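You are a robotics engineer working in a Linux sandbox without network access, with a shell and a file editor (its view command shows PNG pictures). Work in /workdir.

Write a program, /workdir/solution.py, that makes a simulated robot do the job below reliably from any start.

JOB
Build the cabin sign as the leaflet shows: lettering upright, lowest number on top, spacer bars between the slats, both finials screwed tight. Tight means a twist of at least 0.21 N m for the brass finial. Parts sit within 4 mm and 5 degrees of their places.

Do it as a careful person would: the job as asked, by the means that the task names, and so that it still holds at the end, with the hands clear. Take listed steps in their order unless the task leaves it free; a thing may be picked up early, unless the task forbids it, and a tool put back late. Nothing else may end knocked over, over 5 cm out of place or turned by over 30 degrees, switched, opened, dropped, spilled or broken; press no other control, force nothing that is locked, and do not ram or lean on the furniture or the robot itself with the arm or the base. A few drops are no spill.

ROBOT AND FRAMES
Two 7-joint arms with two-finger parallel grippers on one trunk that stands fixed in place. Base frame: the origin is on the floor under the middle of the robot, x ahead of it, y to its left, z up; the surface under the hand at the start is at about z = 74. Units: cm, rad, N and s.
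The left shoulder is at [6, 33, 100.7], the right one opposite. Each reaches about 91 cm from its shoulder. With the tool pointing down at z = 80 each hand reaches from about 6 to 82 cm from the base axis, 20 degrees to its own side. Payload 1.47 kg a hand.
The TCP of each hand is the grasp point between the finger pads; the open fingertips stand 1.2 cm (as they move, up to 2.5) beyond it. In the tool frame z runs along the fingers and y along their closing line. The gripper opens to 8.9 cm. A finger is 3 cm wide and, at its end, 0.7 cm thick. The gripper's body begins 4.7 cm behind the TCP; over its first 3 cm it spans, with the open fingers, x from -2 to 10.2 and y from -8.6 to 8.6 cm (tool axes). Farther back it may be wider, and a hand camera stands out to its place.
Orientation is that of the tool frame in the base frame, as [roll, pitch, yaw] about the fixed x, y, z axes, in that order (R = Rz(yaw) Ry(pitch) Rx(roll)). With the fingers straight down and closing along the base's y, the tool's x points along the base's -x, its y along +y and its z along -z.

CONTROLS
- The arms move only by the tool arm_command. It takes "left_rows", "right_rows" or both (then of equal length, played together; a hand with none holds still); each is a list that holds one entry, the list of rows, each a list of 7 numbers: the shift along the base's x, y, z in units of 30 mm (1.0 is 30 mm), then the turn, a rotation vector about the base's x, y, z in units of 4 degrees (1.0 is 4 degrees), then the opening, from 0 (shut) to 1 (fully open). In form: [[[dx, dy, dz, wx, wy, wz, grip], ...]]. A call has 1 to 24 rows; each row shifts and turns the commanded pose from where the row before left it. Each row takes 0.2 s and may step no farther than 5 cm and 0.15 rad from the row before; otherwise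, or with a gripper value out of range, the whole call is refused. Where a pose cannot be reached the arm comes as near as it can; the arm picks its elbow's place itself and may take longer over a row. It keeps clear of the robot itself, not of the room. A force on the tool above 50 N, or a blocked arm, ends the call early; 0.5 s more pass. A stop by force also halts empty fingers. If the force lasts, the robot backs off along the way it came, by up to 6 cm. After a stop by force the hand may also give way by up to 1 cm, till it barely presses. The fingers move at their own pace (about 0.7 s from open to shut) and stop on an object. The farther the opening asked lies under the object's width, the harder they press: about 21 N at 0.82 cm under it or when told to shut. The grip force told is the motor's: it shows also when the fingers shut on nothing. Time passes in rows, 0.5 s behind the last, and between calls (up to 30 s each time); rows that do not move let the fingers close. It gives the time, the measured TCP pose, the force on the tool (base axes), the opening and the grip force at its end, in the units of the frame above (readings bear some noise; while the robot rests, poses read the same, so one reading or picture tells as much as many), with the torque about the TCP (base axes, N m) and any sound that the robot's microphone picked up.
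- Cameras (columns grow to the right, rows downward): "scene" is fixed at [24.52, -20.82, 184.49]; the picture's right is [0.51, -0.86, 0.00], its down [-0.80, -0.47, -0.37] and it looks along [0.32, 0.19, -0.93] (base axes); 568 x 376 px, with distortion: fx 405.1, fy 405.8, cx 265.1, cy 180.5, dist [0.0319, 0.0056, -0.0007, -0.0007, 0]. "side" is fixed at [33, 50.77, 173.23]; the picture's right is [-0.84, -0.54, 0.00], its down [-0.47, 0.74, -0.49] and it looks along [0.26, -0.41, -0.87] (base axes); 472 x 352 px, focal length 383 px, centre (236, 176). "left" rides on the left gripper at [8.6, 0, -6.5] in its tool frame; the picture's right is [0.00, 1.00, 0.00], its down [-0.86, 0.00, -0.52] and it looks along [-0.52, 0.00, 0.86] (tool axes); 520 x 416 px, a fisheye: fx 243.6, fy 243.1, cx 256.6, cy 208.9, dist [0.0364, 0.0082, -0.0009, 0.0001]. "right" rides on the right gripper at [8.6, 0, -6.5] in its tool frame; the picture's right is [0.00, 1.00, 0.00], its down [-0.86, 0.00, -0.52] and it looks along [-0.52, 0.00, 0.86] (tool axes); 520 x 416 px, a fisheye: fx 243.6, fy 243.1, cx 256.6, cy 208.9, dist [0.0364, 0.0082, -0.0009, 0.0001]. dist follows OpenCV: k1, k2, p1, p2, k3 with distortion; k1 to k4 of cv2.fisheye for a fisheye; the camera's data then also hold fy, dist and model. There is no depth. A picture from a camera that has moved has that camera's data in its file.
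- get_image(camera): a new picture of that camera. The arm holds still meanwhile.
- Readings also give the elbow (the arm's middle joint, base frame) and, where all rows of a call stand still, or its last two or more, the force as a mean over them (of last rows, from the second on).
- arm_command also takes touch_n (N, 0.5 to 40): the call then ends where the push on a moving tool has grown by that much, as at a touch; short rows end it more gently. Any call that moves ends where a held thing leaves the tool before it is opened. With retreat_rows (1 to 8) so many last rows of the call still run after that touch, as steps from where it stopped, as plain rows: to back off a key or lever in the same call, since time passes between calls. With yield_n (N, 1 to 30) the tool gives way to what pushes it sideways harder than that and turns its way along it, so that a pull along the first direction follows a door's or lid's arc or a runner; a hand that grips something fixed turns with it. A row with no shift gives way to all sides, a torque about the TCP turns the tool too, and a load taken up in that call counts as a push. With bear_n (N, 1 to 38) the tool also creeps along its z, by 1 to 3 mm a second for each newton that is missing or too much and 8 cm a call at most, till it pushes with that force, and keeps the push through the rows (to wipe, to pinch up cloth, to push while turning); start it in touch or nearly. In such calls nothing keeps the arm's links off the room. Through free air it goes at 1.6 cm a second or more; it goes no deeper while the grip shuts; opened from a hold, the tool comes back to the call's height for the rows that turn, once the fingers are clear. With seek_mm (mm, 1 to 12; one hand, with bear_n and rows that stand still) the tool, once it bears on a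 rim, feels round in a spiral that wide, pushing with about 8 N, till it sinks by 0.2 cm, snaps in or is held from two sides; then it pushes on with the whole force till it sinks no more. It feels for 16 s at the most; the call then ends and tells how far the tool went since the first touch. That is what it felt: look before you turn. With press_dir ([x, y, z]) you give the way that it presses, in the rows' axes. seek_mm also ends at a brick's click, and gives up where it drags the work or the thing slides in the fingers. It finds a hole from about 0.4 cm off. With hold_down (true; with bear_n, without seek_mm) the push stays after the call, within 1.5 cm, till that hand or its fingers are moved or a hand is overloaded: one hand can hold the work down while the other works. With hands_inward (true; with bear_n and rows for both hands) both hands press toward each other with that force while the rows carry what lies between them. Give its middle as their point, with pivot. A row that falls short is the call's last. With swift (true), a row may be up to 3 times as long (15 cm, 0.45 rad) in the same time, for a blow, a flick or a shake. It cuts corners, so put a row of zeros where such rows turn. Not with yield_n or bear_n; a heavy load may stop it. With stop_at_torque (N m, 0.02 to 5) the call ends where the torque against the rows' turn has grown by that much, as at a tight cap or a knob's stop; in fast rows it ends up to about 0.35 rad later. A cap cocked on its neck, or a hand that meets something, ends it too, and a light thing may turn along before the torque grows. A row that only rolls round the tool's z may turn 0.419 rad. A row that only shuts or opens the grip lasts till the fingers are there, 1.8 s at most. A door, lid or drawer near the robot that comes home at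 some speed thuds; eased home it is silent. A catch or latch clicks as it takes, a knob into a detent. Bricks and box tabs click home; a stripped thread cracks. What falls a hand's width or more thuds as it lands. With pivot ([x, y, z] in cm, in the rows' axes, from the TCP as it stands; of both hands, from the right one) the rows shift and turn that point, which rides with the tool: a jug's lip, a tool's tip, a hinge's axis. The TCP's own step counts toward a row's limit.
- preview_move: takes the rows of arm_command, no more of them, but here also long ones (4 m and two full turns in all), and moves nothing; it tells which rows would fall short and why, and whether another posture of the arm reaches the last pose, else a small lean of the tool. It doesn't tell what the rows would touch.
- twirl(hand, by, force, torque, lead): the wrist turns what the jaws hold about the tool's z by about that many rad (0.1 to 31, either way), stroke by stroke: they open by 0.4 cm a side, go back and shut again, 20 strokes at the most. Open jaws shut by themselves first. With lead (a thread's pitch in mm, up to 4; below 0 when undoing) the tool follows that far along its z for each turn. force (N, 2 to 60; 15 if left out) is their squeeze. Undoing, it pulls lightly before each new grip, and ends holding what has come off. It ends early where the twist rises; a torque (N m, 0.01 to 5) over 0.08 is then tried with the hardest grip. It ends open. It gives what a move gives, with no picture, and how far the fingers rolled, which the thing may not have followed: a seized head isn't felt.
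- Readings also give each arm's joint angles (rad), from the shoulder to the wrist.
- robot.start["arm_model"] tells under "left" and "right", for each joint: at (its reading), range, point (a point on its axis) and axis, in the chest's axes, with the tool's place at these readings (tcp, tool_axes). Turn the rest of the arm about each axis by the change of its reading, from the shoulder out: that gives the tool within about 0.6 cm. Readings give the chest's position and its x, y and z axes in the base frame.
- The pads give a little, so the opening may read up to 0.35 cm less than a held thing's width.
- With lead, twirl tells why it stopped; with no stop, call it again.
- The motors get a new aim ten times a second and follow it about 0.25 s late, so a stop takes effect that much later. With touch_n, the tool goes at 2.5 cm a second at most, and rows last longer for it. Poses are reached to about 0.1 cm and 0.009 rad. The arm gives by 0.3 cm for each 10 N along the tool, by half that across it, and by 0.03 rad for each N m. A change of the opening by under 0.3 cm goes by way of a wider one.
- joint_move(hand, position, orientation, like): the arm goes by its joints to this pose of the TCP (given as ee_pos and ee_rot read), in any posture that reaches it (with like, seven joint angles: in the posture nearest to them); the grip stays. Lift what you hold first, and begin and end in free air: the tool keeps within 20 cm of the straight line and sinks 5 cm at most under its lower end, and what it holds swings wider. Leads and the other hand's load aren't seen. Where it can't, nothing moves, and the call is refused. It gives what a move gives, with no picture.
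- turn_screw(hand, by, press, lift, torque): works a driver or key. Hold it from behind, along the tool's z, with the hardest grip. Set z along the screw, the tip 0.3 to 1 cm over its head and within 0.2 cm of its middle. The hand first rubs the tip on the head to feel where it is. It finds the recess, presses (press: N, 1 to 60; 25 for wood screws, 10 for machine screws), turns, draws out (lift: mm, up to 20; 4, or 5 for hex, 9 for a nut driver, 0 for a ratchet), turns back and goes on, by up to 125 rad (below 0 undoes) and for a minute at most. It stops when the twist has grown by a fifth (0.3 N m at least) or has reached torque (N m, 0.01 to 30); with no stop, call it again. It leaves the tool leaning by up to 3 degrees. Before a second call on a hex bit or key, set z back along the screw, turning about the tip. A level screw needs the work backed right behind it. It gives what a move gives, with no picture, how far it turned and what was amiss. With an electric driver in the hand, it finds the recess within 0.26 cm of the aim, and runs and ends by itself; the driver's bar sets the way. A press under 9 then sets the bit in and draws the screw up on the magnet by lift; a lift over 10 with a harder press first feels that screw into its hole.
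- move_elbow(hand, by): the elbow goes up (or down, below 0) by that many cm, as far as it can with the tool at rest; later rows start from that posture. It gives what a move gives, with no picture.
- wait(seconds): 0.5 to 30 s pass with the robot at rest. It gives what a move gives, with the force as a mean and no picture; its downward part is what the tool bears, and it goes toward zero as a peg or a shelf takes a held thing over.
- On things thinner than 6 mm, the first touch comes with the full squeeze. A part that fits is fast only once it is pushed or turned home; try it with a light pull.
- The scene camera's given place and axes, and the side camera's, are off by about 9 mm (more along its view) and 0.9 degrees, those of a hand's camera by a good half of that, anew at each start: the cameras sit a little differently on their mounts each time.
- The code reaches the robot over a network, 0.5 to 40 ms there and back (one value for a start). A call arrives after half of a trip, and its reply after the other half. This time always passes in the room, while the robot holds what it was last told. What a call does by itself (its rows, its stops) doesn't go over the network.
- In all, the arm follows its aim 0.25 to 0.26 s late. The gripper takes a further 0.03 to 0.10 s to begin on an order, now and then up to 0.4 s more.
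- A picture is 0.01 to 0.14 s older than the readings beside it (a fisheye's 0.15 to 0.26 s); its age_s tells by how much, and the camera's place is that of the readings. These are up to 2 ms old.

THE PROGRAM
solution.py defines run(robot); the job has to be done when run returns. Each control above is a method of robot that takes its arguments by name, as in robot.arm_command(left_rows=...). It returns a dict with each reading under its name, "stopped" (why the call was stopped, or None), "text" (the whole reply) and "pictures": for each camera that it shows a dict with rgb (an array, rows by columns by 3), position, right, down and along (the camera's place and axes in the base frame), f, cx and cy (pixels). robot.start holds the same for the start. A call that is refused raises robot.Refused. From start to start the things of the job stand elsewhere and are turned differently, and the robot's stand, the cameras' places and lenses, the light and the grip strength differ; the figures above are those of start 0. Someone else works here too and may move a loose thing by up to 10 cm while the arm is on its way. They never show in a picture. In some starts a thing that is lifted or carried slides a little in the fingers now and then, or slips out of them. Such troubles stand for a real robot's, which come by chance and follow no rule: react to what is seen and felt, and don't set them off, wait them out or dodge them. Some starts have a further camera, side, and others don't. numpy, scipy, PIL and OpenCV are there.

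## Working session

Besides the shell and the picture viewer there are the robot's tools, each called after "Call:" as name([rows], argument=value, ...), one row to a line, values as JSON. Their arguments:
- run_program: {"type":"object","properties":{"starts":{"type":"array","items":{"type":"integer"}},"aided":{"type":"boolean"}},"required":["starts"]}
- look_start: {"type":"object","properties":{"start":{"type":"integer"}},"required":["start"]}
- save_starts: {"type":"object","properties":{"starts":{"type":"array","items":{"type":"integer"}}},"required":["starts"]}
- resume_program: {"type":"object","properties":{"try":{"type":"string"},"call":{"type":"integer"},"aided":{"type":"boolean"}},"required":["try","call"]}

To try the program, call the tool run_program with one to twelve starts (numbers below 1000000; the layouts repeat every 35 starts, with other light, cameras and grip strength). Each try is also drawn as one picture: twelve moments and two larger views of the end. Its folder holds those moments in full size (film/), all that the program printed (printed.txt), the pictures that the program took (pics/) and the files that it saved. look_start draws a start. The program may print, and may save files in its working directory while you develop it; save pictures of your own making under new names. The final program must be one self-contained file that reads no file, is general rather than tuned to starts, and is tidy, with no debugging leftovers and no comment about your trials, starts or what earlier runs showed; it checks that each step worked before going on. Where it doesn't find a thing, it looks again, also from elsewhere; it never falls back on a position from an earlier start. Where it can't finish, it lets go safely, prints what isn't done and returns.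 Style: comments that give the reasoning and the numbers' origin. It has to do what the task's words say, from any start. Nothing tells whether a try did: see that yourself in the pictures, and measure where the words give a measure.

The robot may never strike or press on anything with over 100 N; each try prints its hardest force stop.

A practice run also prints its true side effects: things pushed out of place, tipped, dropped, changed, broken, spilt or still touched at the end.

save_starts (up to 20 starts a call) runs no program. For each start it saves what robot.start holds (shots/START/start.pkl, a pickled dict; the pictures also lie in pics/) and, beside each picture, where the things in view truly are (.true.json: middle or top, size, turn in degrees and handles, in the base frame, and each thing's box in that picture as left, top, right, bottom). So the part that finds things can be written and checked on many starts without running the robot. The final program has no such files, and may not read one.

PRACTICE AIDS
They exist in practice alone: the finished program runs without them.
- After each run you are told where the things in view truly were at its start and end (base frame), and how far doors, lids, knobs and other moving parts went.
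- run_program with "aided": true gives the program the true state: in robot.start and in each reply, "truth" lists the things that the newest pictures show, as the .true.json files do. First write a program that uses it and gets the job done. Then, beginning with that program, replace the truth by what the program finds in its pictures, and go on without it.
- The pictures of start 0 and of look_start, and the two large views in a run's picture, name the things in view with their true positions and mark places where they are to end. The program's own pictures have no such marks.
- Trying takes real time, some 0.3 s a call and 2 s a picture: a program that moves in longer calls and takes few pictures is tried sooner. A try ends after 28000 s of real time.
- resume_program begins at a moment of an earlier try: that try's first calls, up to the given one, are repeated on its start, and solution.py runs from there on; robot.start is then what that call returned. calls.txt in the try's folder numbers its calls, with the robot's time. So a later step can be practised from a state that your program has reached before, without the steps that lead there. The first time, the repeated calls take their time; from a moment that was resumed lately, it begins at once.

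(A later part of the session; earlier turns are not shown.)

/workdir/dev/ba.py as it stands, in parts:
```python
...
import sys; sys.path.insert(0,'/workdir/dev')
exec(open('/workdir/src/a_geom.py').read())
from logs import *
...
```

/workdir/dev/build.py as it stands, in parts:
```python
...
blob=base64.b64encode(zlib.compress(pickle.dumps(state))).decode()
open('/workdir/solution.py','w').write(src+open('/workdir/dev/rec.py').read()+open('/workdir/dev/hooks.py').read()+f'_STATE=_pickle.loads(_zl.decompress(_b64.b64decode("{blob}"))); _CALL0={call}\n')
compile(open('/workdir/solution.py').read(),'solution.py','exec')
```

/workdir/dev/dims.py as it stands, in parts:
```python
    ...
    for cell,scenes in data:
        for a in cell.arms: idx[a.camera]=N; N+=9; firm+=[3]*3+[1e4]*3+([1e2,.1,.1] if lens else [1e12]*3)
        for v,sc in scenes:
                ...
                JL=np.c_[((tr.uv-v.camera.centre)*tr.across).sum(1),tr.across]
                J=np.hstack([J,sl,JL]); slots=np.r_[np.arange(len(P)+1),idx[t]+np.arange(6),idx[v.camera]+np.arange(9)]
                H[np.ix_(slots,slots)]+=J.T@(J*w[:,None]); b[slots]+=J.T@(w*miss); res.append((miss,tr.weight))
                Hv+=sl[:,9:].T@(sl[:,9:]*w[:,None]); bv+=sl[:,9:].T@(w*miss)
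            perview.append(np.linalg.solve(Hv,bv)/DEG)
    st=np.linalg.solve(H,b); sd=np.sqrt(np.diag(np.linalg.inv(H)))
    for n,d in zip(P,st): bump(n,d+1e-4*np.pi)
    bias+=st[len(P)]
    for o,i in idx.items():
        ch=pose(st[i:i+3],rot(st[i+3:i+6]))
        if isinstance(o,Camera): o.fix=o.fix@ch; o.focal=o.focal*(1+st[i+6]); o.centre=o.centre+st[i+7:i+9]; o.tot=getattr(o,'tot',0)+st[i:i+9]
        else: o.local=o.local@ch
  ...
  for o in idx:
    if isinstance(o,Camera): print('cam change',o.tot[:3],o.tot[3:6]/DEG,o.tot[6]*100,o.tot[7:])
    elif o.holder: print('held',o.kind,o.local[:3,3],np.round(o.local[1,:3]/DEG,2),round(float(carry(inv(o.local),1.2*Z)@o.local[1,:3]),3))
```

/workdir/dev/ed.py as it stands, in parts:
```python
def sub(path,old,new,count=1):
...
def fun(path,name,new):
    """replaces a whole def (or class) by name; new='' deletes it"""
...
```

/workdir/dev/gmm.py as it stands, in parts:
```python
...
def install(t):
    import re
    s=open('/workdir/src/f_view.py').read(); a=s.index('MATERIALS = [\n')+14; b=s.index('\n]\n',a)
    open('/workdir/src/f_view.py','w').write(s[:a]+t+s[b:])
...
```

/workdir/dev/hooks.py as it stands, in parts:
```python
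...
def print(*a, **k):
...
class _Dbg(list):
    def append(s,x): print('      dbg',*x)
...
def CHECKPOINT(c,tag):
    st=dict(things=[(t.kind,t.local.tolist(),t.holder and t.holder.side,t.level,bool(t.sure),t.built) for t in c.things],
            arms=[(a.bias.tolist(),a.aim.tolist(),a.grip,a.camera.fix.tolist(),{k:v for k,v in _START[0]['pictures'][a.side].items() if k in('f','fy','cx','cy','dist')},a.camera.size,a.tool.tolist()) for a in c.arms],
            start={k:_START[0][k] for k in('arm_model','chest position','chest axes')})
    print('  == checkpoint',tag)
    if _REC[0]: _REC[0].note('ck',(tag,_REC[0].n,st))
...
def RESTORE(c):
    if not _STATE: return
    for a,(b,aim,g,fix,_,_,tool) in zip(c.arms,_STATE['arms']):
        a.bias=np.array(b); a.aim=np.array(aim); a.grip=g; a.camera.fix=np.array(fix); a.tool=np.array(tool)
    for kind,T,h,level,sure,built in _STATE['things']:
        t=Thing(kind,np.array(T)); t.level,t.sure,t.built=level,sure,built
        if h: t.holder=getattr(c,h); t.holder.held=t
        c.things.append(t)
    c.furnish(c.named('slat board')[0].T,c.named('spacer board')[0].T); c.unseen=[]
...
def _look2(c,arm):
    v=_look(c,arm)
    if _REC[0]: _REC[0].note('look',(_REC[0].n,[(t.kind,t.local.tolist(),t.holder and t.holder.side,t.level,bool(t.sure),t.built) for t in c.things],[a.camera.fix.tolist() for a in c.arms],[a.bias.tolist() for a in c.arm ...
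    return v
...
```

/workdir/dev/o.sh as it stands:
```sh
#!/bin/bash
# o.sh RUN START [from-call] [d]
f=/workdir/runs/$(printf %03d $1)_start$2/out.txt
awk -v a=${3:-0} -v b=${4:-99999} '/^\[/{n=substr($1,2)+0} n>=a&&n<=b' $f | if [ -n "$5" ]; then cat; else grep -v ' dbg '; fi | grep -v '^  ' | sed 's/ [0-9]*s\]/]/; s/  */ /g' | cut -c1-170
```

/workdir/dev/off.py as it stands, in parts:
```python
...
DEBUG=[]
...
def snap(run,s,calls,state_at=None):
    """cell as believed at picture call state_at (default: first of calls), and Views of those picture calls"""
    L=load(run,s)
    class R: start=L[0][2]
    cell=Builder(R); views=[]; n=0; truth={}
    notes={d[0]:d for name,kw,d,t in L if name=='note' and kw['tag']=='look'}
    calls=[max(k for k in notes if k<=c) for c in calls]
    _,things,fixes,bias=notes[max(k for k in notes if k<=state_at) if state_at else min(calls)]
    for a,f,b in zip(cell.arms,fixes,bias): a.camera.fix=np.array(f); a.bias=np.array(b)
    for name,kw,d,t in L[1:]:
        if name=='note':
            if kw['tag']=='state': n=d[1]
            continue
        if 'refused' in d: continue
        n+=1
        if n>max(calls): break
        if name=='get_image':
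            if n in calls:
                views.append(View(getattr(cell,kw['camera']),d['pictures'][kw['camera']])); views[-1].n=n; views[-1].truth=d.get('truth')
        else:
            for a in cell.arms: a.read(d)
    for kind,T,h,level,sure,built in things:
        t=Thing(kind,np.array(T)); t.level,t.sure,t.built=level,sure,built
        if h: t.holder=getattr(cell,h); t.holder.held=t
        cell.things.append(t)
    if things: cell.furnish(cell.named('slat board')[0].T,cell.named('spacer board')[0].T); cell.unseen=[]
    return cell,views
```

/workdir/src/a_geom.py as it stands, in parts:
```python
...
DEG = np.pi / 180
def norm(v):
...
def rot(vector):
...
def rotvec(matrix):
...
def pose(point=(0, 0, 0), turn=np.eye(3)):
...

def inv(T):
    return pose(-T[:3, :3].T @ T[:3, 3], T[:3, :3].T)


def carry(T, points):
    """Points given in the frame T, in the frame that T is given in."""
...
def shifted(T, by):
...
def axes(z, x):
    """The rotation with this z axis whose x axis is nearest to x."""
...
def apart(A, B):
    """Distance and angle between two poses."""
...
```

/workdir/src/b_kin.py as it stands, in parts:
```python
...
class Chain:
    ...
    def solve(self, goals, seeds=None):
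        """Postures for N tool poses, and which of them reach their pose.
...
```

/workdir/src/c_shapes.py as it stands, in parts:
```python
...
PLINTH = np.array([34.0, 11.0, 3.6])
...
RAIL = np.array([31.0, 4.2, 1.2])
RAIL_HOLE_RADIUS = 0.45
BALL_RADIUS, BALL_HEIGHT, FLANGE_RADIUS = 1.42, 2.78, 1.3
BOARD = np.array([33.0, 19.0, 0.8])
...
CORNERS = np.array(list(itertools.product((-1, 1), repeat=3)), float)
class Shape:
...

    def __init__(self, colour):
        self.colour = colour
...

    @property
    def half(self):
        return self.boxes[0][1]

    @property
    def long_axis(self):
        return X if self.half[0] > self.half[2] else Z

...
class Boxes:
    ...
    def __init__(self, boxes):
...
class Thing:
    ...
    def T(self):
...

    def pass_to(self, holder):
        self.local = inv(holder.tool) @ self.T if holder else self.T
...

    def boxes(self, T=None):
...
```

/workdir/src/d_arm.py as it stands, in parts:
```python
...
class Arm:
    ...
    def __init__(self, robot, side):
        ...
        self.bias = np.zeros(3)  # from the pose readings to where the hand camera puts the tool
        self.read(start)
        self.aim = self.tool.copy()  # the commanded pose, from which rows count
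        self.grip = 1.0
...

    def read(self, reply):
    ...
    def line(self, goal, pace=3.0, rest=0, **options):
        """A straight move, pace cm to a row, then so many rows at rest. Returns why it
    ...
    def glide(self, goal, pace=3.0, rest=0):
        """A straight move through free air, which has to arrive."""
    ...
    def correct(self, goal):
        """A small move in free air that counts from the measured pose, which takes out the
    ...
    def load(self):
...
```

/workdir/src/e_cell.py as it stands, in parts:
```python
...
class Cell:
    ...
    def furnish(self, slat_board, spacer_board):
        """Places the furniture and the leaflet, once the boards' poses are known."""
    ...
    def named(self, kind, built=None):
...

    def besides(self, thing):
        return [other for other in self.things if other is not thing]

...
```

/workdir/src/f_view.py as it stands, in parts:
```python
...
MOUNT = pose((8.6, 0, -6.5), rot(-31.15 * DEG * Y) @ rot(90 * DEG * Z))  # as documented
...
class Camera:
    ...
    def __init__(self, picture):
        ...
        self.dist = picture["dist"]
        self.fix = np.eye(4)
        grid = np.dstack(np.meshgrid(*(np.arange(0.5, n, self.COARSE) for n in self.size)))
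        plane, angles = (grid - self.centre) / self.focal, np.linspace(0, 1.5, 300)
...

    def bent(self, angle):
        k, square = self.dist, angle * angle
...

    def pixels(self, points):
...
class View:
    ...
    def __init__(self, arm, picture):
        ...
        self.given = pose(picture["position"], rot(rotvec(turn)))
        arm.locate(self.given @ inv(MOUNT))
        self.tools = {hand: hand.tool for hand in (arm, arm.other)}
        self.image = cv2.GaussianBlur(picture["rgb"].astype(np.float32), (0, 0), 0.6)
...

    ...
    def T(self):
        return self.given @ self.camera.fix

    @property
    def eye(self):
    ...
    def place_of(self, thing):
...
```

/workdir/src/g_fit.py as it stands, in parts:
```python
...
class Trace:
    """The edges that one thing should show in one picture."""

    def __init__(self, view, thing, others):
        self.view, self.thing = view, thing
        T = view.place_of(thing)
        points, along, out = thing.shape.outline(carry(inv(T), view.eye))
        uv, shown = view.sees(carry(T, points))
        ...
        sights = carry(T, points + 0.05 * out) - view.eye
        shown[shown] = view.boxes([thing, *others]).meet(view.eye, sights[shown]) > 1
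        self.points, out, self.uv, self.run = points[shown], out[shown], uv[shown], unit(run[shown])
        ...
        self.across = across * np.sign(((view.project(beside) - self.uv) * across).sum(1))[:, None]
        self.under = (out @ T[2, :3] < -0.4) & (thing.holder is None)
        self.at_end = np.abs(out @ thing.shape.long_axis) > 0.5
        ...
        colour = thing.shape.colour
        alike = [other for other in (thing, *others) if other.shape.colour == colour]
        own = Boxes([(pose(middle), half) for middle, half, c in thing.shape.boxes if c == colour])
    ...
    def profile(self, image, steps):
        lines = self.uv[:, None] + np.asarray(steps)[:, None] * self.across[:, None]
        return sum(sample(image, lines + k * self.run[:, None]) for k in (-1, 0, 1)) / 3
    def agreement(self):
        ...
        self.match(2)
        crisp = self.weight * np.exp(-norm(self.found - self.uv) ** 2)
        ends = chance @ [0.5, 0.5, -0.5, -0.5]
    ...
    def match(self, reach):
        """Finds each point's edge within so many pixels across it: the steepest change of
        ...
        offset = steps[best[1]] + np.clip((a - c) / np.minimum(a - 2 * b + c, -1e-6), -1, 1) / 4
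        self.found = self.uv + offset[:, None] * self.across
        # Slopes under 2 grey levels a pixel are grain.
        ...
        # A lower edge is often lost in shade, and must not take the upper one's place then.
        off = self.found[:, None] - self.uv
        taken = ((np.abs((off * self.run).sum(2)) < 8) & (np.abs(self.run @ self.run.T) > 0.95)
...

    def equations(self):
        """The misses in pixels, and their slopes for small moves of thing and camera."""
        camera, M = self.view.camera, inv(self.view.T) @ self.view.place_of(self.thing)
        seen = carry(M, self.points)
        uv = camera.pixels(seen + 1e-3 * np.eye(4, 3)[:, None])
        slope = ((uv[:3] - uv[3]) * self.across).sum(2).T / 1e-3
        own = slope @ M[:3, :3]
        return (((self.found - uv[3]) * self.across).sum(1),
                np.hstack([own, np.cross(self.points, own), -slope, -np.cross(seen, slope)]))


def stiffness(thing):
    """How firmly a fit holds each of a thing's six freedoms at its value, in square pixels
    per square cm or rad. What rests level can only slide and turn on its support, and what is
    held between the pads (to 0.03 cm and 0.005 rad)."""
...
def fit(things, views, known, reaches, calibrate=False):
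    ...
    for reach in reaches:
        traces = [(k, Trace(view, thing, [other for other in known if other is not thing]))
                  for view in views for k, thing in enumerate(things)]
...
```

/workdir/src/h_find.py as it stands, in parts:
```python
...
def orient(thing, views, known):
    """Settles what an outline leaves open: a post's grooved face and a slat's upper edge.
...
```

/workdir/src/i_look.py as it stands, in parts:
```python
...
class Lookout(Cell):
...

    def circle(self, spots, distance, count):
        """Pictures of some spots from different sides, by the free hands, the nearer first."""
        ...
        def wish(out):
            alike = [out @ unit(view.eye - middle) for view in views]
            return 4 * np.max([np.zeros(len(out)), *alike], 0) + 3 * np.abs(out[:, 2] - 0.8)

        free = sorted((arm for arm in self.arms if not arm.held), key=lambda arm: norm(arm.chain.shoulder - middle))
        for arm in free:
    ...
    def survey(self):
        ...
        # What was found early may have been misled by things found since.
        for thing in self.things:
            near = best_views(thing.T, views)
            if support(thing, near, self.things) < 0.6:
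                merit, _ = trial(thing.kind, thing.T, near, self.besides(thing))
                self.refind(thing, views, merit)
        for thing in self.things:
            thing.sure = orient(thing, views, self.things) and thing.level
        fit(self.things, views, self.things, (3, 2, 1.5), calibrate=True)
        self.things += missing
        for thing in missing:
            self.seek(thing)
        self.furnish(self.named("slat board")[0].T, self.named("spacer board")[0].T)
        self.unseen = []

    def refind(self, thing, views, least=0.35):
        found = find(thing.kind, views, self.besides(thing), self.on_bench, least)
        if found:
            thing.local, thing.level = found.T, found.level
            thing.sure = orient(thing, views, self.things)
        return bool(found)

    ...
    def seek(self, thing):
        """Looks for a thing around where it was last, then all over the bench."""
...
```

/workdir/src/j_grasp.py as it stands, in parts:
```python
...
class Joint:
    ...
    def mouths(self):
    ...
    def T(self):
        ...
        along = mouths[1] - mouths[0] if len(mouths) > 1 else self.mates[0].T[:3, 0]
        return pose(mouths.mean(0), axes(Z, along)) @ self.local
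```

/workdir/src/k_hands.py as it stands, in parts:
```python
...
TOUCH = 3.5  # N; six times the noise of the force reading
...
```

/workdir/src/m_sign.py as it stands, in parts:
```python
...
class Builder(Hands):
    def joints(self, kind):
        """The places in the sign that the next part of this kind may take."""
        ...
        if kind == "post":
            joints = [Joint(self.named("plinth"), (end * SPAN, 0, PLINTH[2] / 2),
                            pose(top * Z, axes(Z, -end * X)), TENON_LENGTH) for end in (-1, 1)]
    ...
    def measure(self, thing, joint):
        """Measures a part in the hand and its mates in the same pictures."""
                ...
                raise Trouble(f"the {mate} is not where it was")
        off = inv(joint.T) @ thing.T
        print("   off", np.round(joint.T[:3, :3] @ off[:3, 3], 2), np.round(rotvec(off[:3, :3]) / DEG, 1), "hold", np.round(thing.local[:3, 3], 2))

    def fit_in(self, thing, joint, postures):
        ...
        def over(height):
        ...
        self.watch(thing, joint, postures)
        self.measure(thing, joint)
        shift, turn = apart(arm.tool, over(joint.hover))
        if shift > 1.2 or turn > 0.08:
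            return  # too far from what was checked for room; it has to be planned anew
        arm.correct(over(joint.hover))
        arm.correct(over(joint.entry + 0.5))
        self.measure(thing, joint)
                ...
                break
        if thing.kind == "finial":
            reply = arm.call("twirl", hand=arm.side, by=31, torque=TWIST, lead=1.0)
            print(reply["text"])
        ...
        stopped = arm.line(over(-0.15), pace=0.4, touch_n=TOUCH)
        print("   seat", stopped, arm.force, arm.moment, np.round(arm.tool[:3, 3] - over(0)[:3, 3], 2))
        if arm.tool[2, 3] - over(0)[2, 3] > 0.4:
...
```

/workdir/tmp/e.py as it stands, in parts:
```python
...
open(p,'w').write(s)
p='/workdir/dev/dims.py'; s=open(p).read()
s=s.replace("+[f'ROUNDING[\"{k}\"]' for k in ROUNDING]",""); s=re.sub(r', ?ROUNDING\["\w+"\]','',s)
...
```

```bash
cd /workdir && export OMP_NUM_THREADS=1 OPENBLAS_NUM_THREADS=1; python3 - <<'E'
exec(open('/workdir/dev/off.py').read())
rows=[]
for s in range(35):
    class R: start=pickle.load(open(f'shots/{s}/start.pkl','rb'))
    c=Cell(R); r=[]
    for a in c.arms:
        p=R.start['pictures'][a.side]; T=inv(a.tool)@pose(p['position'],rot(rotvec(np.column_stack([p['right'],p['down'],p['along']]))))
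        r+=[*(T[:3,3]-MOUNT[:3,3]),*(rotvec(T[:3,:3]@MOUNT[:3,:3].T)/DEG),p['f']]
    rows.append(r)
rows=np.array(rows); print(rows.mean(0),rows.std(0),np.abs(rows).max(0),sep='\n'); print(rows[:8])
E
python3 - <<'E'
p='/workdir/dev/dims.py'; s=open(p).read()
s=s.replace("N+=9; firm+=[3]*3+[1e4]*3+([1e2,.1,.1] if lens else [1e12]*3)","N+=15; firm+=[3]*3+[1e4]*3+([1e2,.1,.1] if lens else [1e12]*3)+([30]*3+[1e4]*3 if 'base' in sys.argv else [1e12]*6)")
s=s.replace("J=np.hstack([J,sl,JL]);","J=np.hstack([J,sl,JL,sl[:,6:9]@v.T[:3,:3].T,sl[:,9:]@v.T[:3,:3].T]);").replace("np.arange(9)]","np.arange(15)]").replace("st[i:i+9]","st[i:i+15]")
s=s.replace("    bias+=st[len(P)]\n","    bias+=st[len(P)]\n    for cell,scenes in data:\n        for v,_ in scenes: i=idx[v.camera]; v.given=pose(v.given[:3,3]+st[i+9:i+12],rot(st[i+12:i+15])@v.given[:3,:3])\n")
s=s.replace("o.tot[6]*100,o.tot[7:])","round(o.tot[6]*100,2),o.tot[7:9],o.tot[9:12],o.tot[12:]/DEG)")
s=s.replace("perview.append(np.linalg.solve(Hv,bv)/DEG)","perview.append(np.linalg.solve(Hv,bv)/DEG)\n            if 'views' in sys.argv and it in(0,6): print(v.n,'LR'[v.camera is cell.right.camera],v.T[:3,2].round(1),perview[-1])")
open(p,'w').write(s)
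E
(python3 dev/dims.py base 10:1 10:34 908:31 > tmp/d1.txt & python3 dev/dims.py views 10:1 > tmp/d2.txt; wait); tail -n +7 tmp/d1.txt; grep ' R ' tmp/d2.txt
```

```text
[  0.04  -0.01   0.04  -0.02   0.01  -0.01 243.6    0.04   0.03   0.01   0.     0.01  -0.   243.6 ]
[0.05 0.03 0.03 0.06 0.06 0.08 0.   0.08 0.09 0.02 0.05 0.05 0.07 0.  ]
[  0.32   0.05   0.23   0.14   0.15   0.22 243.6    0.17   0.16   0.06   0.12   0.15   0.15 243.6 ]
[[ -0.01   0.02   0.04   0.06   0.02   0.09 243.6    0.15  -0.04   0.02   0.06   0.02   0.09 243.6 ]
 [  0.01   0.     0.03   0.03   0.01  -0.06 243.6    0.12  -0.02   0.03   0.03  -0.    -0.01 243.6 ]
 [  0.03  -0.     0.03  -0.06   0.09   0.07 243.6    0.07   0.13   0.06  -0.06   0.03   0.1  243.6 ]
 [  0.05  -0.03   0.04  -0.02  -0.    -0.02 243.6    0.06   0.15   0.01   0.06   0.     0.01 243.6 ]
 [  0.03  -0.01   0.02  -0.14  -0.03  -0.12 243.6    0.07  -0.11   0.04  -0.08  -0.03  -0.02 243.6 ]
 [  0.02  -0.03   0.01   0.07  -0.01  -0.06 243.6    0.07   0.09   0.01   0.01  -0.    -0.02 243.6 ]
 [  0.05   0.01   0.04   0.06  -0.01   0.07 243.6   -0.08   0.07   0.02  -0.    -0.02   0.05 243.6 ]
 [  0.02   0.03   0.04  -0.06  -0.03   0.02 243.6    0.03  -0.12   0.01  -0.03  -0.03  -0.06 243.6 ]]
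6 median |miss| 0.206 bias 0.169 per-view rot rms [0.01 0.01 0.01]
PLINTH[0]=33.924(0.013), PLINTH[1]=10.914(0.007), SPAN=12.983(0.006), MORTISE=2.291(0.009), POST_WIDTH=3.358(0.004), POST_HEIGHT=18.159(0.011), TENON_WIDTH=1.990(0.008), TENON_LENGTH=2.140(0.009), GROOVE_WIDTH=1.380(0.018), GROOVE_DEPTH=0.942(0.035), STUD_RADIUS=0.268(0.013), SLAT[0]=24.193(0.011), SLAT[1]=1.144(0.006), SLAT[2]=3.607(0.015), SPACER[0]=24.199(0.017), SPACER[1]=1.161(0.009), RAIL[0]=30.951(0.017), RAIL[1]=4.096(0.010), RAIL_HOLE_RADIUS=0.387(0.008), BALL_RADIUS=1.360(0.006), FLANGE_RADIUS=1.302(0.183)
cam change [-0.09  0.03  0.09] [ 0.06  0.13 -0.  ] -0.0 [0. 0.] [-0.05  0.06  0.06] [ 0.17 -0.01 -0.01]
cam change [-0.16 -0.04  0.07] [-0.08  0.13 -0.03] -0.0 [-0.  0.] [0.07 0.07 0.02] [ 0.14  0.07 -0.02]
held post [-1.04 -0.01  1.29] [57.29 -0.84 -0.25] 0.012
cam change [-0.09 -0.03  0.09] [-0.01  0.1  -0.03] 0.0 [0. 0.] [-0.09 -0.03  0.05] [0.07 0.07 0.06]
cam change [-0.03  0.05  0.07] [ 0.03 -0.03 -0.05] 0.0 [0. 0.] [ 0.1  -0.01 -0.  ] [0.04 0.07 0.07]
held post [-0.93 -0.02  1.1 ] [57.3   0.23 -0.05] 0.018
cam change [-0.04  0.08 -0.05] [ 0.1   0.09 -0.12] 0.0 [0. 0.] [ 0.07  0.03 -0.05] [ 0.09  0.11 -0.18]
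cam change [-0.07  0.05 -0.01] [ 0.07 -0.07 -0.07] -0.0 [-0.  0.] [-0.06 -0.06  0.  ] [-0.05  0.02 -0.15]
held post [-0.97  0.04  1.19] [57.29  0.06 -0.41] -0.044
10 R [-0. -0. -1.] [ 0.02 -0.    0.01]
13 R [ 0. -0. -1.] [-0.03 -0.02  0.03]
28 R [ 0.1  0.1 -1. ] [ 0.03 -0.   -0.01]
32 R [-0.  0. -1.] [ 0.01 -0.06  0.06]
35 R [ 0.3 -0.2 -0.9] [ 0.13 -0.15 -0.  ]
38 R [-0.2  0.9 -0.4] [-0.06 -0.08 -0.15]
41 R [ 0.6  0.5 -0.6] [-0.14 -0.14  0.01]
44 R [-0. -0. -1.] [ 0.24 -0.05  0.06]
56 R [0.4 0.9 0. ] [-0.09 -0.08  0.02]
60 R [0.4 0.9 0. ] [-0.07 -0.07  0.03]
63 R [0.4 0.9 0. ] [-0.05 -0.06  0.06]
68 R [0.4 0.9 0. ] [-0.08 -0.02  0.03]
10 R [-0. -0. -1.] [ 0.01  0.01 -0.  ]
13 R [ 0. -0. -1.] [ 0.03 -0.02 -0.01]
28 R [ 0.1  0.1 -1. ] [ 0.02  0.01 -0.01]
32 R [-0.  0. -1.] [-0.04  0.07  0.  ]
35 R [ 0.3 -0.2 -0.9] [ 0.03  0.   -0.  ]
38 R [-0.2  0.9 -0.4] [-0.02 -0.   -0.03]
41 R [ 0.6  0.5 -0.6] [ 0.  0. -0.]
44 R [-0. -0. -1.] [0.13 0.   0.03]
56 R [0.4 0.9 0. ] [-0.04 -0.02 -0.03]
60 R [0.4 0.9 0. ] [-0.02  0.   -0.  ]
63 R [0.4 0.9 0. ] [-0.01 -0.    0.  ]
68 R [0.4 0.9 0. ] [-0.04  0.01 -0.01]
```

```bash
cd /workdir && export OMP_NUM_THREADS=1 OPENBLAS_NUM_THREADS=1; python3 - <<'E'
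exec(open('/workdir/dev/off.py').read())
np.set_printoptions(precision=3)
def camT(p): return pose(p['position'],rot(rotvec(np.column_stack([p['right'],p['down'],p['along']]))))
M=pose((8.63,0,-6.47),MOUNT[:3,:3])
for run,s in((10,1),(908,31),(7,0),(7,2),(7,7),(7,9)):
    L=load(run,s)
    class R: start=L[0][2]
    c=Cell(R); D={'left':[],'right':[]}
    for n,kw,d,t in L:
        if n=='get_image':
            a=getattr(c,kw['camera'],None)
            if a: T=camT(d['pictures'][a.side])@inv(M); D[a.side].append(np.r_[T[:3,3]-a.tool[:3,3],rotvec(T[:3,:3]@a.tool[:3,:3].T)/DEG])
        elif n!='note' and 'left_ee_pos' in d:
            for a in c.arms: a.read(d)
    for k,v in D.items(): print(s,k,np.mean(v,0),np.std(v,0))
L=[l for l in load(10,1) if l[0]!='note']
for n,kw,d,t in L[57:69]:
    if n=='get_image':
        if kw['camera']=='left': T=camT(d['pictures']['left'])@inv(M); print('   cam',T[:3,3],Rotation.from_matrix(T[:3,:3]).as_euler('xyz').round(4).tolist())
    else: print(n,d['left_ee_pos'],d['left_ee_rot'],d['chest position'],d['left_joint angles'][:4])
print([k for k in L[-1][2]], [k for k in L[-3][2]], L[-3][2]['pictures'].keys())
E
```

```text
1 left [ 0.026 -0.012 -0.007 -0.085  0.022  0.056] [0.022 0.014 0.006 0.026 0.041 0.049]
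1 right [-0.082 -0.003  0.012 -0.056 -0.025  0.018] [0.014 0.014 0.018 0.03  0.027 0.035]
31 left [-0.01  -0.026 -0.009  0.044 -0.046  0.039] [0.017 0.009 0.008 0.055 0.031 0.038]
31 right [ 0.014  0.143  0.022  0.05  -0.05   0.016] [0.02  0.012 0.013 0.025 0.017 0.044]
0 left [ 0.019 -0.002 -0.008 -0.03   0.005 -0.061] [0.005 0.018 0.02  0.012 0.03  0.021]
0 right [-0.134 -0.03   0.01  -0.013  0.016 -0.071] [0.008 0.011 0.015 0.019 0.029 0.029]
2 left [-0.015 -0.017 -0.01   0.015  0.037 -0.067] [0.01  0.006 0.017 0.047 0.022 0.056]
2 right [ 0.033  0.158  0.022  0.028  0.014 -0.016] [0.016 0.047 0.017 0.049 0.017 0.038]
7 left [ 0.013  0.044 -0.008  0.023 -0.024 -0.029] [0.017 0.011 0.013 0.02  0.025 0.028]
7 right [ 0.015 -0.113  0.014  0.012 -0.054 -0.062] [0.012 0.009 0.013 0.025 0.051 0.037]
9 left [ 0.001 -0.023  0.004 -0.01   0.036  0.015] [0.017 0.02  0.014 0.027 0.02  0.027]
9 right [-0.083  0.069  0.015 -0.024  0.039  0.05 ] [0.019 0.021 0.011 0.046 0.015 0.037]
arm_command [51.68, 7.44, 87.85] [-2.311, 0.517, -2.59] [-0.01, -0.0, 100.69] [0.41, 0.258, 0.01, 2.646]
arm_command [51.69, 7.44, 87.85] [-2.311, 0.517, -2.59] [-0.01, -0.0, 100.69] [0.41, 0.258, 0.01, 2.646]
   cam [51.689  7.44  87.848] [-2.31, 0.5151, -2.5881]
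arm_command [51.69, 7.44, 87.85] [-2.311, 0.517, -2.59] [-0.01, -0.0, 100.69] [0.41, 0.258, 0.01, 2.646]
   cam [51.689  7.45  87.848] [-2.31, 0.5151, -2.5881]
arm_command [51.69, 7.44, 87.85] [-2.311, 0.517, -2.59] [-0.01, -0.0, 100.69] [0.41, 0.258, 0.01, 2.646]
arm_command [51.68, 7.44, 87.86] [-2.311, 0.517, -2.59] [-0.01, -0.0, 100.69] [0.41, 0.258, 0.01, 2.646]
   cam [51.689  7.44  87.848] [-2.31, 0.5151, -2.5881]
wait [51.69, 7.44, 87.86] [-2.311, 0.517, -2.59] [-0.01, -0.0, 100.69] [0.41, 0.258, 0.01, 2.646]
['stopped', 'text', 'taken', 'truth', 'pictures'] ['stopped', 'text', 'taken', 'truth', 'pictures'] dict_keys(['left'])
```

```bash
cd /workdir && export OMP_NUM_THREADS=1 OPENBLAS_NUM_THREADS=1; python3 dev/see.py x1.4 10:1:62,63:67
```

```text
(no output)
```

View /workdir/tmp/a.png

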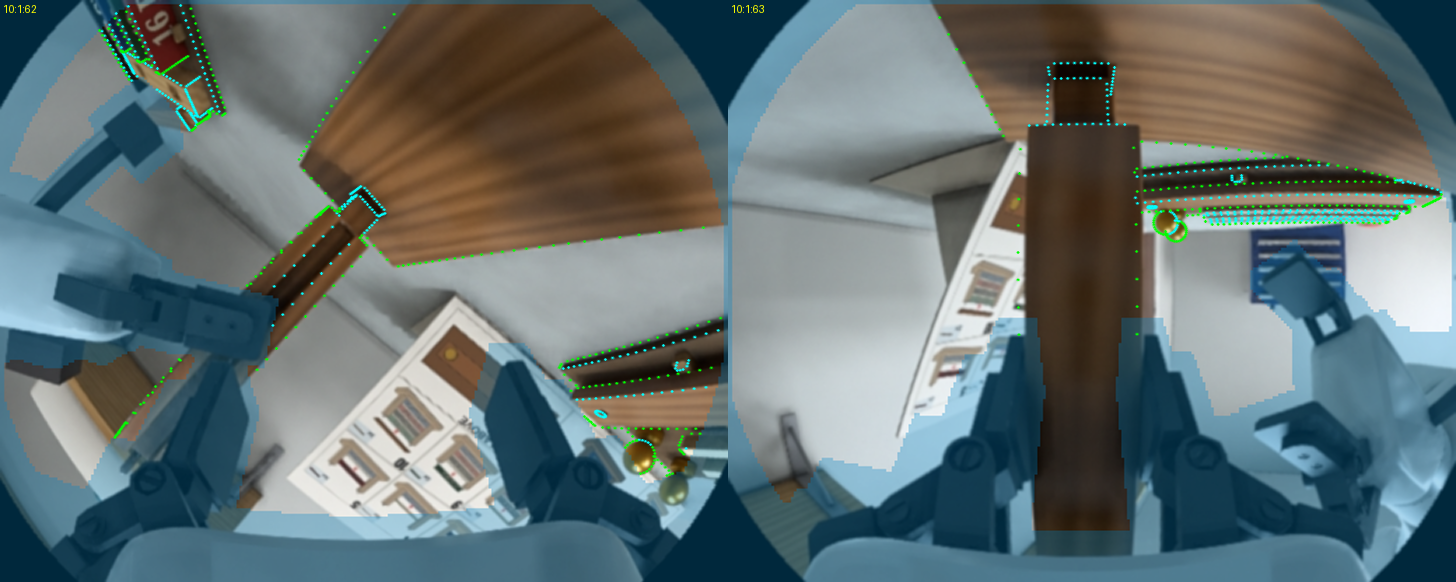

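```bash
cd /workdir && export OMP_NUM_THREADS=1 OPENBLAS_NUM_THREADS=1; (python3 dev/dims.py base survey 10:1 10:34 908:31 > tmp/d1.txt & python3 dev/dims.py base 908:1 > tmp/d2.txt; wait); tail -n +9 tmp/d1.txt tmp/d2.txt
```

```text
==> tmp/d1.txt <==
cam change [-0.09  0.04  0.09] [ 0.06  0.11 -0.09] 0.0 [0. 0.] [-0.08 -0.02  0.07] [ 0.14 -0.03 -0.07]
cam change [-0.12  0.07  0.1 ] [ 0.05  0.08 -0.11] 0.0 [0. 0.] [ 0.09 -0.02  0.1 ] [ 0.09  0.12 -0.09]
cam change [-0.05  0.02  0.19] [ 0.08  0.05 -0.04] 0.0 [0. 0.] [-0.08  0.02  0.16] [0.05 0.07 0.08]
cam change [-0.07  0.03  0.19] [-0.02  0.03 -0.16] 0.0 [ 0. -0.] [ 0.1  -0.05  0.15] [ 0.1   0.04 -0.03]
cam change [-0.06  0.06 -0.04] [ 0.07  0.11 -0.06] 0.0 [0. 0.] [ 0.03  0.   -0.04] [ 0.1   0.07 -0.12]
cam change [-0.01  0.1  -0.01] [ 0.14 -0.15  0.08] -0.0 [0. 0.] [-0.01 -0.02  0.02] [-0.14  0.1   0.01]

==> tmp/d2.txt <==
cam change [-0.05 -0.06  0.04] [-0.07  0.06 -0.11] 0.0 [ 0. -0.] [-0.06  0.03  0.  ] [ 0.08 -0.04 -0.09]
cam change [-0.08 -0.03  0.05] [-0.1   0.03 -0.13] -0.0 [0. 0.] [ 0.08 -0.   -0.  ] [ 0.08  0.01 -0.06]
held post [-0.7  -0.07  1.26] [57.28 -1.48 -0.1 ] 0.068
held post [ 2.19 -0.08  2.98] [57.28 -1.24 -0.29] 0.078
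```

```bash
cd /workdir && export OMP_NUM_THREADS=1 OPENBLAS_NUM_THREADS=1; cat > tmp/e.py <<'E'
import sys,re; sys.path.insert(0,'/workdir/dev')
from ed import *
sub('c_shapes.py','RAIL_HOLE_RADIUS = 0.45','RAIL_HOLE_RADIUS = 0.4')
sub('c_shapes.py','= 1.42, 2.78, 1.3','= 1.4, 2.8, 1.3')
sub('a_geom.py','''def inv(T):''','''def small_move(step):
    """The pose for a shift and a rotation vector in one array."""
    return pose(step[:3], rot(step[3:]))


def inv(T):''')
sub('f_view.py','''        self.fix = np.eye(4)
''','''        self.fix = np.eye(4)  # the error of its mount, in its own frame
        self.offset = np.eye(4)  # the error of its arm's footing, along and about the base's axes
''')
sub('f_view.py','''    def bent(self, angle):''','''    def move(self, step):
        self.fix, self.offset = self.fix @ small_move(step[:6]), self.offset @ small_move(step[6:])

    def placed(self, given):
        return pose(given[:3, 3] + self.offset[:3, 3], self.offset[:3, :3] @ given[:3, :3])

    def bent(self, angle):''')
sub('f_view.py','''        arm.locate(self.given @ inv(MOUNT))
''','''        self.nudge = np.eye(4)  # what is left of the camera's errors at this place
        arm.locate(self.given)
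''')
sub('f_view.py','''        return self.given @ self.camera.fix
''','''        return self.camera.placed(self.given) @ self.camera.fix @ self.nudge

    def move(self, step):
        self.nudge = self.nudge @ small_move(step)
''')
sub('c_shapes.py','''    def pass_to(self, holder):''','''    def move(self, step):
        self.local = self.local @ small_move(step)

    def pass_to(self, holder):''')
fun('d_arm.py','locate','''
    def locate(self, given):
        """Takes the tool's pose from the camera's, since things are measured against that.
        It differs from the plain reading by a constant in the tool's axes, where the mount is
        not as documented, and by one in the base's. Least squares tells the two apart."""
        tool, R = given @ inv(MOUNT), self.tool[:3, :3]
        self.sightings.append(np.c_[R, np.eye(3), tool[:3, 3] - self.tool[:3, 3] + self.bias,
                                    rotvec(tool[:3, :3] @ R.T)])
        rows = np.vstack([*self.sightings, 0.2 * np.eye(3, 8, 3)])
        mount = small_move(np.linalg.lstsq(rows[:, :6], rows[:, 6:], rcond=None)[0][:3].T.ravel())
        tool = self.camera.placed(given) @ inv(mount @ MOUNT)
        change = tool[:3, 3] - self.tool[:3, 3]
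        self.bias, self.aim, self.tool = self.bias + change, shifted(self.aim, change), tool
''')
sub('d_arm.py','''        self.read(start)
''','''        self.sightings = []
        self.read(start)
''')
sub('g_fit.py','''        self.under =''','''        # From close by, edges are blurred and every error looms larger, so all lengths in the
        # picture count in units of this many pixels.
        self.zoom = np.hypot(1, 16 / norm(sights[shown]))[:, None]
        self.under =''')
sub('g_fit.py','np.asarray(steps)[:, None] * self.across[:, None]','np.asarray(steps)[:, None] * (self.zoom * self.across)[:, None]')
sub('g_fit.py','np.exp(-norm(self.found - self.uv) ** 2)','np.exp(-norm((self.found - self.uv) / self.zoom) ** 2)')
sub('g_fit.py','offset[:, None] * self.across','offset[:, None] * self.zoom * self.across')
sub('g_fit.py','off = self.found[:, None] - self.uv','off = (self.found[:, None] - self.uv) / self.zoom')
fun('g_fit.py','equations','''
    def equations(self):
        """The misses, and their slopes for small moves of the thing, the view and the camera."""
        view, across = self.view, self.across / self.zoom
        T = view.T
        M = inv(T) @ view.place_of(self.thing)
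        seen = carry(M, self.points)
        uv = view.camera.pixels(seen + 1e-3 * np.eye(4, 3)[:, None])
        slope = ((uv[:3] - uv[3]) * across).sum(2).T / 1e-3
        own, shift, turn = slope @ M[:3, :3], -slope, -np.cross(seen, slope)
        return ((self.found - uv[3]) * across).sum(1), {
            self.thing: np.hstack([own, np.cross(self.points, own)]), view: np.hstack([shift, turn]),
            view.camera: np.hstack([shift, turn, shift @ T[:3, :3].T, turn @ T[:3, :3].T])}
''')
fun('g_fit.py','fit','''
def fit(things, views, known, reaches, calibrate=False, nudge=False):
    """Moves the things until their edges lie on those in the pictures (Gauss-Newton with
    Cauchy weights, matching anew for each reach). If asked, the cameras' errors are found
    too, or each view may give a little, so that things are measured against each other."""
    firmness = {thing: stiffness(thing) for thing in things}
    for view in views:
        if calibrate:  # mounts are off by about 0.5 cm and 0.01 rad, footings by a fifth of it
            firmness[view.camera] = np.repeat([3, 1e4, 75, 2e5], 3)
        if nudge:  # 0.06 cm and 0.001 rad remain after that
            firmness[view] = np.repeat([300, 1e6], 3)
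    ends = np.cumsum([len(values) for values in firmness.values()])
    slots = dict(zip(firmness, np.split(np.arange(ends[-1]), ends)))
    firm, moved = np.concatenate(list(firmness.values())), np.zeros(ends[-1])
    for reach in reaches:
        traces = [Trace(view, thing, known) for view in views for thing in things]
        traces = [trace for trace in traces if len(trace.uv)]
        for trace in traces:
            trace.match(reach)
        for tolerance in (reach / 2, reach / 3, reach / 4):
            H, b = np.diag(firm), -firm * moved
            for trace in traces:
                miss, slopes = trace.equations()
                weight = trace.weight / (1 + (miss / tolerance) ** 2)
                own = np.concatenate([slots[key] for key in slopes if key in slots])
                J = np.hstack([slopes[key] for key in slopes if key in slots])
                H[np.ix_(own, own)] += J.T @ (J * weight[:, None])
                b[own] += J.T @ (weight * miss)
            step = np.linalg.solve(H, b)
            moved += step
            for key, own in slots.items():
                key.move(step[own])
''')
sub('g_fit.py','''    def __init__(self, view, thing, others):
        self.view, self.thing = view, thing
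        T = view.place_of(thing)
''','''    def __init__(self, view, thing, known):
        self.view, self.thing = view, thing
        T, known = view.place_of(thing), dict.fromkeys([thing, *known])
''')
sub('g_fit.py','view.boxes([thing, *others])','view.boxes(known)')
sub('g_fit.py','in (thing, *others) if','in known if')
sub('g_fit.py','Trace(view, thing, [other for other in known if other is not thing])','Trace(view, thing, known)')
sub('i_look.py','''        for thing in self.things:
            thing.sure = orient(thing, views, self.things) and thing.level
        fit(self.things, views, self.things, (3, 2, 1.5), calibrate=True)
        self.things += missing
        for thing in missing:
            self.seek(thing)
        self.furnish(self.named("slat board")[0].T, self.named("spacer board")[0].T)
        self.unseen = []
''','''        self.things += missing
        for thing in missing:
            self.seek(thing)
        self.furnish(self.named("slat board")[0].T, self.named("spacer board")[0].T)
        self.unseen = []
        # Slanting views tell a camera's error along its axis from its arm's error in height.
        for arm in self.arms[::-1]:
            views += self.circle(carry(self.plinth.T, CORNERS * PLINTH / 2), 27, 2, [arm], rise=0.6)
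        for thing in self.things:
            thing.sure = orient(thing, views, self.things) and thing.level
        fit(self.things, views, self.things, (4, 3, 2, 1.5), calibrate=True)
''')
sub('i_look.py','def circle(self, spots, distance, count):','def circle(self, spots, distance, count, arms=(), rise=0.8):')
sub('i_look.py','np.abs(out[:, 2] - 0.8)','np.abs(out[:, 2] - rise)')
sub('i_look.py','sorted((arm for arm in self.arms if','sorted((arm for arm in arms or self.arms if')
sub('e_cell.py','''    def besides(self''','''    @property
    def plinth(self):
        return self.named("plinth")[0]

    def besides(self''')
sub('m_sign.py','self.named("plinth"), (end','[self.plinth], (end')
sub('m_sign.py','''        off = inv(joint.T) @ thing.T
        print("   off", np.round(joint.T[:3, :3] @ off[:3, 3], 2), np.round(rotvec(off[:3, :3]) / DEG, 1), "hold", np.round(thing.local[:3, 3], 2))''','''        fit([thing, *joint.mates], views, self.things, (3, 2, 1.5), nudge=True)
        print("   off", *joint.misses(thing), "turn", rotvec((inv(joint.T) @ thing.T)[:3, :3]) / DEG, "hold", thing.local[:3, 3], "nudge", *[v.nudge[:3, 3] for v in views])''')
sub('j_grasp.py','''        return pose(mouths.mean(0), axes(Z, along)) @ self.local
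''','''        return pose(mouths.mean(0), axes(Z, along)) @ self.local

    def misses(self, part):
        """How far from each mouth the spot of a part is that has to enter it."""
        return carry(part.T @ inv(shifted(self.T, self.entry * Z)), self.mouths) - self.mouths
''')
s=open('/workdir/src/m_sign.py').read()
a=s.index("        arm.correct(over(joint.entry + 0.5))"); b=s.index('        if thing.kind == "finial":\n            reply')
s=s[:a]+'''        for attempt in range(6):
            arm.correct(over(joint.entry + 0.6))
            self.measure(thing, joint)
            arm.correct(over(joint.entry + 0.3))
            print("   at 0.3", *joint.misses(thing), arm.force, arm.moment)
            for depth in (0.1, -0.2, -0.7):
                stopped = arm.line(over(joint.entry + depth), pace=0.1, rest=3, touch_n=TOUCH)
                print("   depth", depth, bool(stopped), *joint.misses(thing), arm.force, arm.moment)
                if stopped:
                    break
            self.measure(thing, joint)
            if joint.misses(thing)[:, 2].max() < -0.35 or thing.kind == "finial":
                break
            arm.glide(shifted(arm.aim, Z * (0.4 - joint.misses(thing)[:, 2].min())), pace=0.3, rest=2)
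        else:
            raise SystemExit
'''+s[b:]
s=s.replace('''        self.measure(thing, joint)
        if stopped or apart(thing.T, joint.T)[1] > 0.03:
            raise SystemExit
''','').replace('print("   seat", stopped,','print("   seat", bool(stopped),')
open('/workdir/src/m_sign.py','w').write(s)
p='/workdir/dev/hooks.py'; s=open(p).read()
s=s.replace("a.grip,a.camera.fix.tolist()","a.grip,(a.camera.fix.tolist(),a.camera.offset.tolist(),[x.tolist() for x in a.sightings])").replace("a.camera.fix=np.array(fix);","a.camera.fix,a.camera.offset=np.array(fix[:2]); a.sightings=list(np.array(fix[2]));")
s=s.replace("[a.camera.fix.tolist() for a in c.arms]","[(a.camera.fix,a.camera.offset,np.array(a.sightings[:14])) for a in c.arms]")
open(p,'w').write(s)
p='/workdir/dev/off.py'; s=open(p).read()
s=s.replace("a.camera.fix=np.array(f);","a.camera.fix,a.camera.offset,a.sightings=(f[0],f[1],list(f[2])) if len(f)==3 else (np.array(f),np.eye(4),[]);")
open(p,'w').write(s)
E
python3 tmp/e.py && python3 dev/build.py && python3 - <<'E'
exec(open('/workdir/dev/off.py').read())
for s,calls in((1,[67,68]),(34,[59,60])):
    c0,v0=snap(10,s,list(range(4,45 if s==1 else 35)),35 if s==1 else 34)
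    t0=time.time(); fit(c0.things,v0,c0.things,(4,3,2,1.5),calibrate=True); print(time.time()-t0)
    c,v=snap(10,s,calls)
    for a,b in zip(c.arms,c0.arms): a.camera.fix=b.camera.fix; a.camera.offset=b.camera.offset; a.sightings=b.sightings; print(b.camera.offset[:3,3],rotvec(b.camera.offset[:3,:3])/DEG)
    for a,w in zip(c.arms,v): a.locate(w.given)
    for w in v: w.tools={a:a.tool for a in c.arms}
    h=c.right.held or c.left.held; j=min(c.joints('post'),key=lambda j:apart(j.T,h.T)[0])
    it=iter(v); c.look=lambda a:next(it); c.measure(h,j); print(*DEBUG[-5:])
E
```

```text
2.2071940898895264
[-0.07  0.05  0.02] [ 0.07  0.01 -0.12]
[ 0.08 -0.06  0.03] [ 0.09  0.1  -0.06]
   off [-0.4   0.06  0.07] turn [-0.17 -0.36 -0.06] hold [-0.96  0.02  1.31] nudge [-0.05  0.06 -0.03] [-0.01  0.03  0.  ]
('track', 'post', array([69.09,  0.69,  0.74])) ('   ->', array([69.09,  0.69,  0.74]), array([0.07, 0.01])) ('groove', array([0.59, 0.03, 0.  , 0.  ]), array([0.38, 0.47, 0.  , 0.  ])) ('track', 'plinth', array([67.32,  0.73,  0.73])) ('   ->', array([67.32,  0.73,  0.73]), array([0.19, 0.01]))
1.720384120941162
[-0.04  0.05  0.08] [0.04 0.14 0.01]
[ 0.05 -0.06  0.17] [ 0.09 -0.   -0.02]
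   off [-0.05  0.11  0.13] turn [ 0.03  0.16 -0.13] hold [-0.61  0.03  1.31] nudge [ 0.    0.03 -0.  ] [-0.04 -0.04 -0.02]
('track', 'post', array([49.98,  0.58,  0.58])) ('   ->', array([49.98,  0.58,  0.58]), array([0.48, 0.  ])) ('groove', array([ 0.  , -0.09, -0.05,  0.  ]), array([0.  , 0.93, 0.47, 0.  ])) ('track', 'plinth', array([88.67,  0.69,  0.53])) ('   ->', array([88.67,  0.69,  0.53]), array([0.06, 0.01]))
```

Call:
run_program(starts=[1,34], aided=true)

```text
start 1: the program ran to its end; ended at 183 s after 110 calls; force stops 0; side effects: none; picture: runs/011_start1/film.png
truly, at the start (base frame, cm): sign plinth middle [48.1, 5.2, 75.8], turned -25.0 degrees; grooved post middle [68.2, -12.9, 75.7], turned -70.0 degrees; grooved post middle [72.9, -36.8, 75.8], turned 26.0 degrees; blue name slat middle [47.3, -35.0, 76.6], turned -180.0 degrees; spacer bar middle [46.4, 35.0, 76.2], turned -179.0 degrees; red name slat middle [47.3, -25.8, 76.6], turned -180.0 degrees; spacer bar middle [46.3, 32.4, 76.2], turned -179.0 degrees; black name slat middle [57.9, -44.3, 75.8], turned -171.0 degrees; spacer bar middle [46.4, 28.8, 76.2], turned -179.0 degrees; green name slat middle [47.3, -30.4, 76.6], turned -180.0 degrees; top rail middle [50.0, 23.1, 76.2], turned -179.0 degrees; brass finial middle [62.8, 35.4, 76.9], turned 91.0 degrees; brass finial middle [62.9, 29.2, 76.9], turned 91.0 degrees; slat board middle [50.8, -32.7, 75.5], turned -90.0 degrees; spacer board middle [49.9, 28.9, 74.8], turned -89.0 degrees
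truly, at the end (base frame, cm): sign plinth middle [48.1, 5.2, 75.8], turned -25.0 degrees; grooved post middle [59.9, -0.4, 86.7], turned 154.0 degrees; grooved post middle [74.1, -35.6, 75.7], turned 24.0 degrees; blue name slat middle [47.3, -35.0, 76.6], turned -180.0 degrees; spacer bar middle [46.4, 35.0, 76.2], turned -179.0 degrees; red name slat middle [47.3, -25.8, 76.6], turned -180.0 degrees; spacer bar middle [46.3, 32.4, 76.2], turned -179.0 degrees; black name slat middle [57.9, -44.3, 75.8], turned -171.0 degrees; spacer bar middle [46.4, 28.8, 76.2], turned -179.0 degrees; green name slat middle [47.3, -30.4, 76.6], turned -180.0 degrees; top rail middle [50.0, 23.1, 76.2], turned -179.0 degrees; brass finial middle [62.8, 35.4, 76.9], turned 91.0 degrees; brass finial middle [62.9, 29.2, 76.9], turned 91.0 degrees; slat board middle [50.8, -32.7, 75.5], turned -90.0 degrees; spacer board middle [49.9, 28.9, 74.8], turned -89.0 degrees; cabin sign leaflet middle [79.8, 29.0, 87.3], turned -92.0 degrees
[110] CRASH Trouble('stopped (right hand): the held thing left the tool; the commanded pose is now the measured one')
[110] end; cpu 41 s, wall 149 s

start 34: the program ran to its end; ended at 635 s after 430 calls; force stops 0; side effects: cabin finial is still touched; picture: runs/011_start34/film.png
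truly, at the start (base frame, cm): sign plinth middle [45.5, 6.7, 75.8], turned 79.0 degrees; grooved post middle [76.4, -4.3, 85.3], turned 157.0 degrees; grooved post middle [73.3, 4.8, 75.7], turned -114.0 degrees; blue name slat middle [52.3, -25.0, 76.6], turned -180.0 degrees; spacer bar middle [52.5, 47.3, 76.2], turned 178.0 degrees; red name slat middle [52.3, -15.8, 76.6], turned -180.0 degrees; spacer bar middle [52.3, 43.8, 76.2], turned 178.0 degrees; black name slat middle [58.5, -35.7, 75.0], turned 170.0 degrees; spacer bar middle [52.2, 40.2, 76.2], turned 178.0 degrees; green name slat middle [52.3, -20.4, 76.6], turned -180.0 degrees; top rail middle [55.4, 34.2, 76.2], turned 178.0 degrees; brass finial middle [68.9, 45.7, 76.9], turned 88.0 degrees; brass finial middle [68.6, 39.5, 76.9], turned 88.0 degrees; spacer board middle [55.7, 40.0, 74.8], turned -92.0 degrees; slat board middle [55.8, -22.7, 75.5], turned -90.0 degrees; cabin sign leaflet middle [85.5, 39.3, 87.3], turned -86.0 degrees
truly, at the end (base frame, cm): sign plinth middle [45.5, 6.7, 75.8], turned 79.0 degrees; grooved post middle [47.9, 19.5, 86.7], turned -101.0 degrees; grooved post middle [43.2, -6.1, 86.7], turned 79.0 degrees; blue name slat middle [45.6, 6.8, 79.4], turned -101.0 degrees; spacer bar middle [45.6, 6.7, 91.4], turned 79.0 degrees; red name slat middle [45.6, 6.6, 84.2], turned -101.0 degrees; spacer bar middle [45.6, 6.6, 86.6], turned -101.0 degrees; black name slat middle [45.6, 6.7, 89.0], turned 79.0 degrees; spacer bar middle [45.6, 6.7, 81.8], turned -101.0 degrees; green name slat middle [45.6, 6.7, 93.8], turned -101.0 degrees; top rail middle [45.6, 6.8, 96.4], turned 80.0 degrees; brass finial middle [68.9, 45.7, 76.9], turned 88.0 degrees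; brass finial middle [43.1, -6.1, 102.3], turned 41.0 degrees; slat board middle [55.8, -22.7, 75.5], turned -90.0 degrees
truly, parts that move: lacquer spray button slides from 0 (shut) to 3 (open) mm: -0 at the start, -0 to -0 on the way, -0 at the end
[430] CRASH NoWay('the hands cannot pass the finial to each other')
[430] end; cpu 98 s, wall 575 s
```

```bash
cd /workdir && dev/o.sh 11 1 | sed 's/nudge.*//' | head -90; dev/o.sh 11 34 | tail -5
```

```text
[46] == checkpoint post
[74] off [-0.18 -0.13 2.27] turn [ 0.14 -0.47 0.08] hold [-0.99 0.03 1.1 ] 
[78] off [0.04 0.01 0.51] turn [ 0.19 -0.08 -0.11] hold [-0.99 0.02 1.23] 
[79] at 0.3 [0.03 0.02 0.4 ] [-0.12 0.3 -1.76] [-0.06 0.01 0.01]
[80] depth 0.1 False [-0.09 -0.08 0.07] [ 0.18 -0.04 -1.56] [-0.04 -0.01 0.02]
[81] depth -0.2 False [-0.08 -0.05 -0.2 ] [-0.03 0. -1.72] [-0.02 0. -0.02]
[82] depth -0.7 False [-0.06 -0.02 -0.67] [ 0.27 -0.27 -1.42] [-0.07 -0.01 0.01]
[84] off [-0.03 0.05 -0.7 ] turn [-0.25 -0.04 -0.12] hold [-0.95 0.02 1.22] 
[85] seat True [-0.5 0.1 0.8] [0. 0.02 0.04] [ 0.03 -0.05 0.06]
[90] built True [0.08 0. ]
[90] == checkpoint post
[110] Traceback (most recent call last):
<run_path>.Trouble: stopped (right hand): the held thing left the tool; the commanded pose is now the measured one

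[110] CRASH Trouble('stopped (right hand): the held thing left the tool; the commanded pose is now the measured one')
[110] end; cpu 41 s, wall 149 s
[430] Traceback (most recent call last):
<run_path>.NoWay: the hands cannot pass the finial to each other

[430] CRASH NoWay('the hands cannot pass the finial to each other')
[430] end; cpu 98 s, wall 575 s
```

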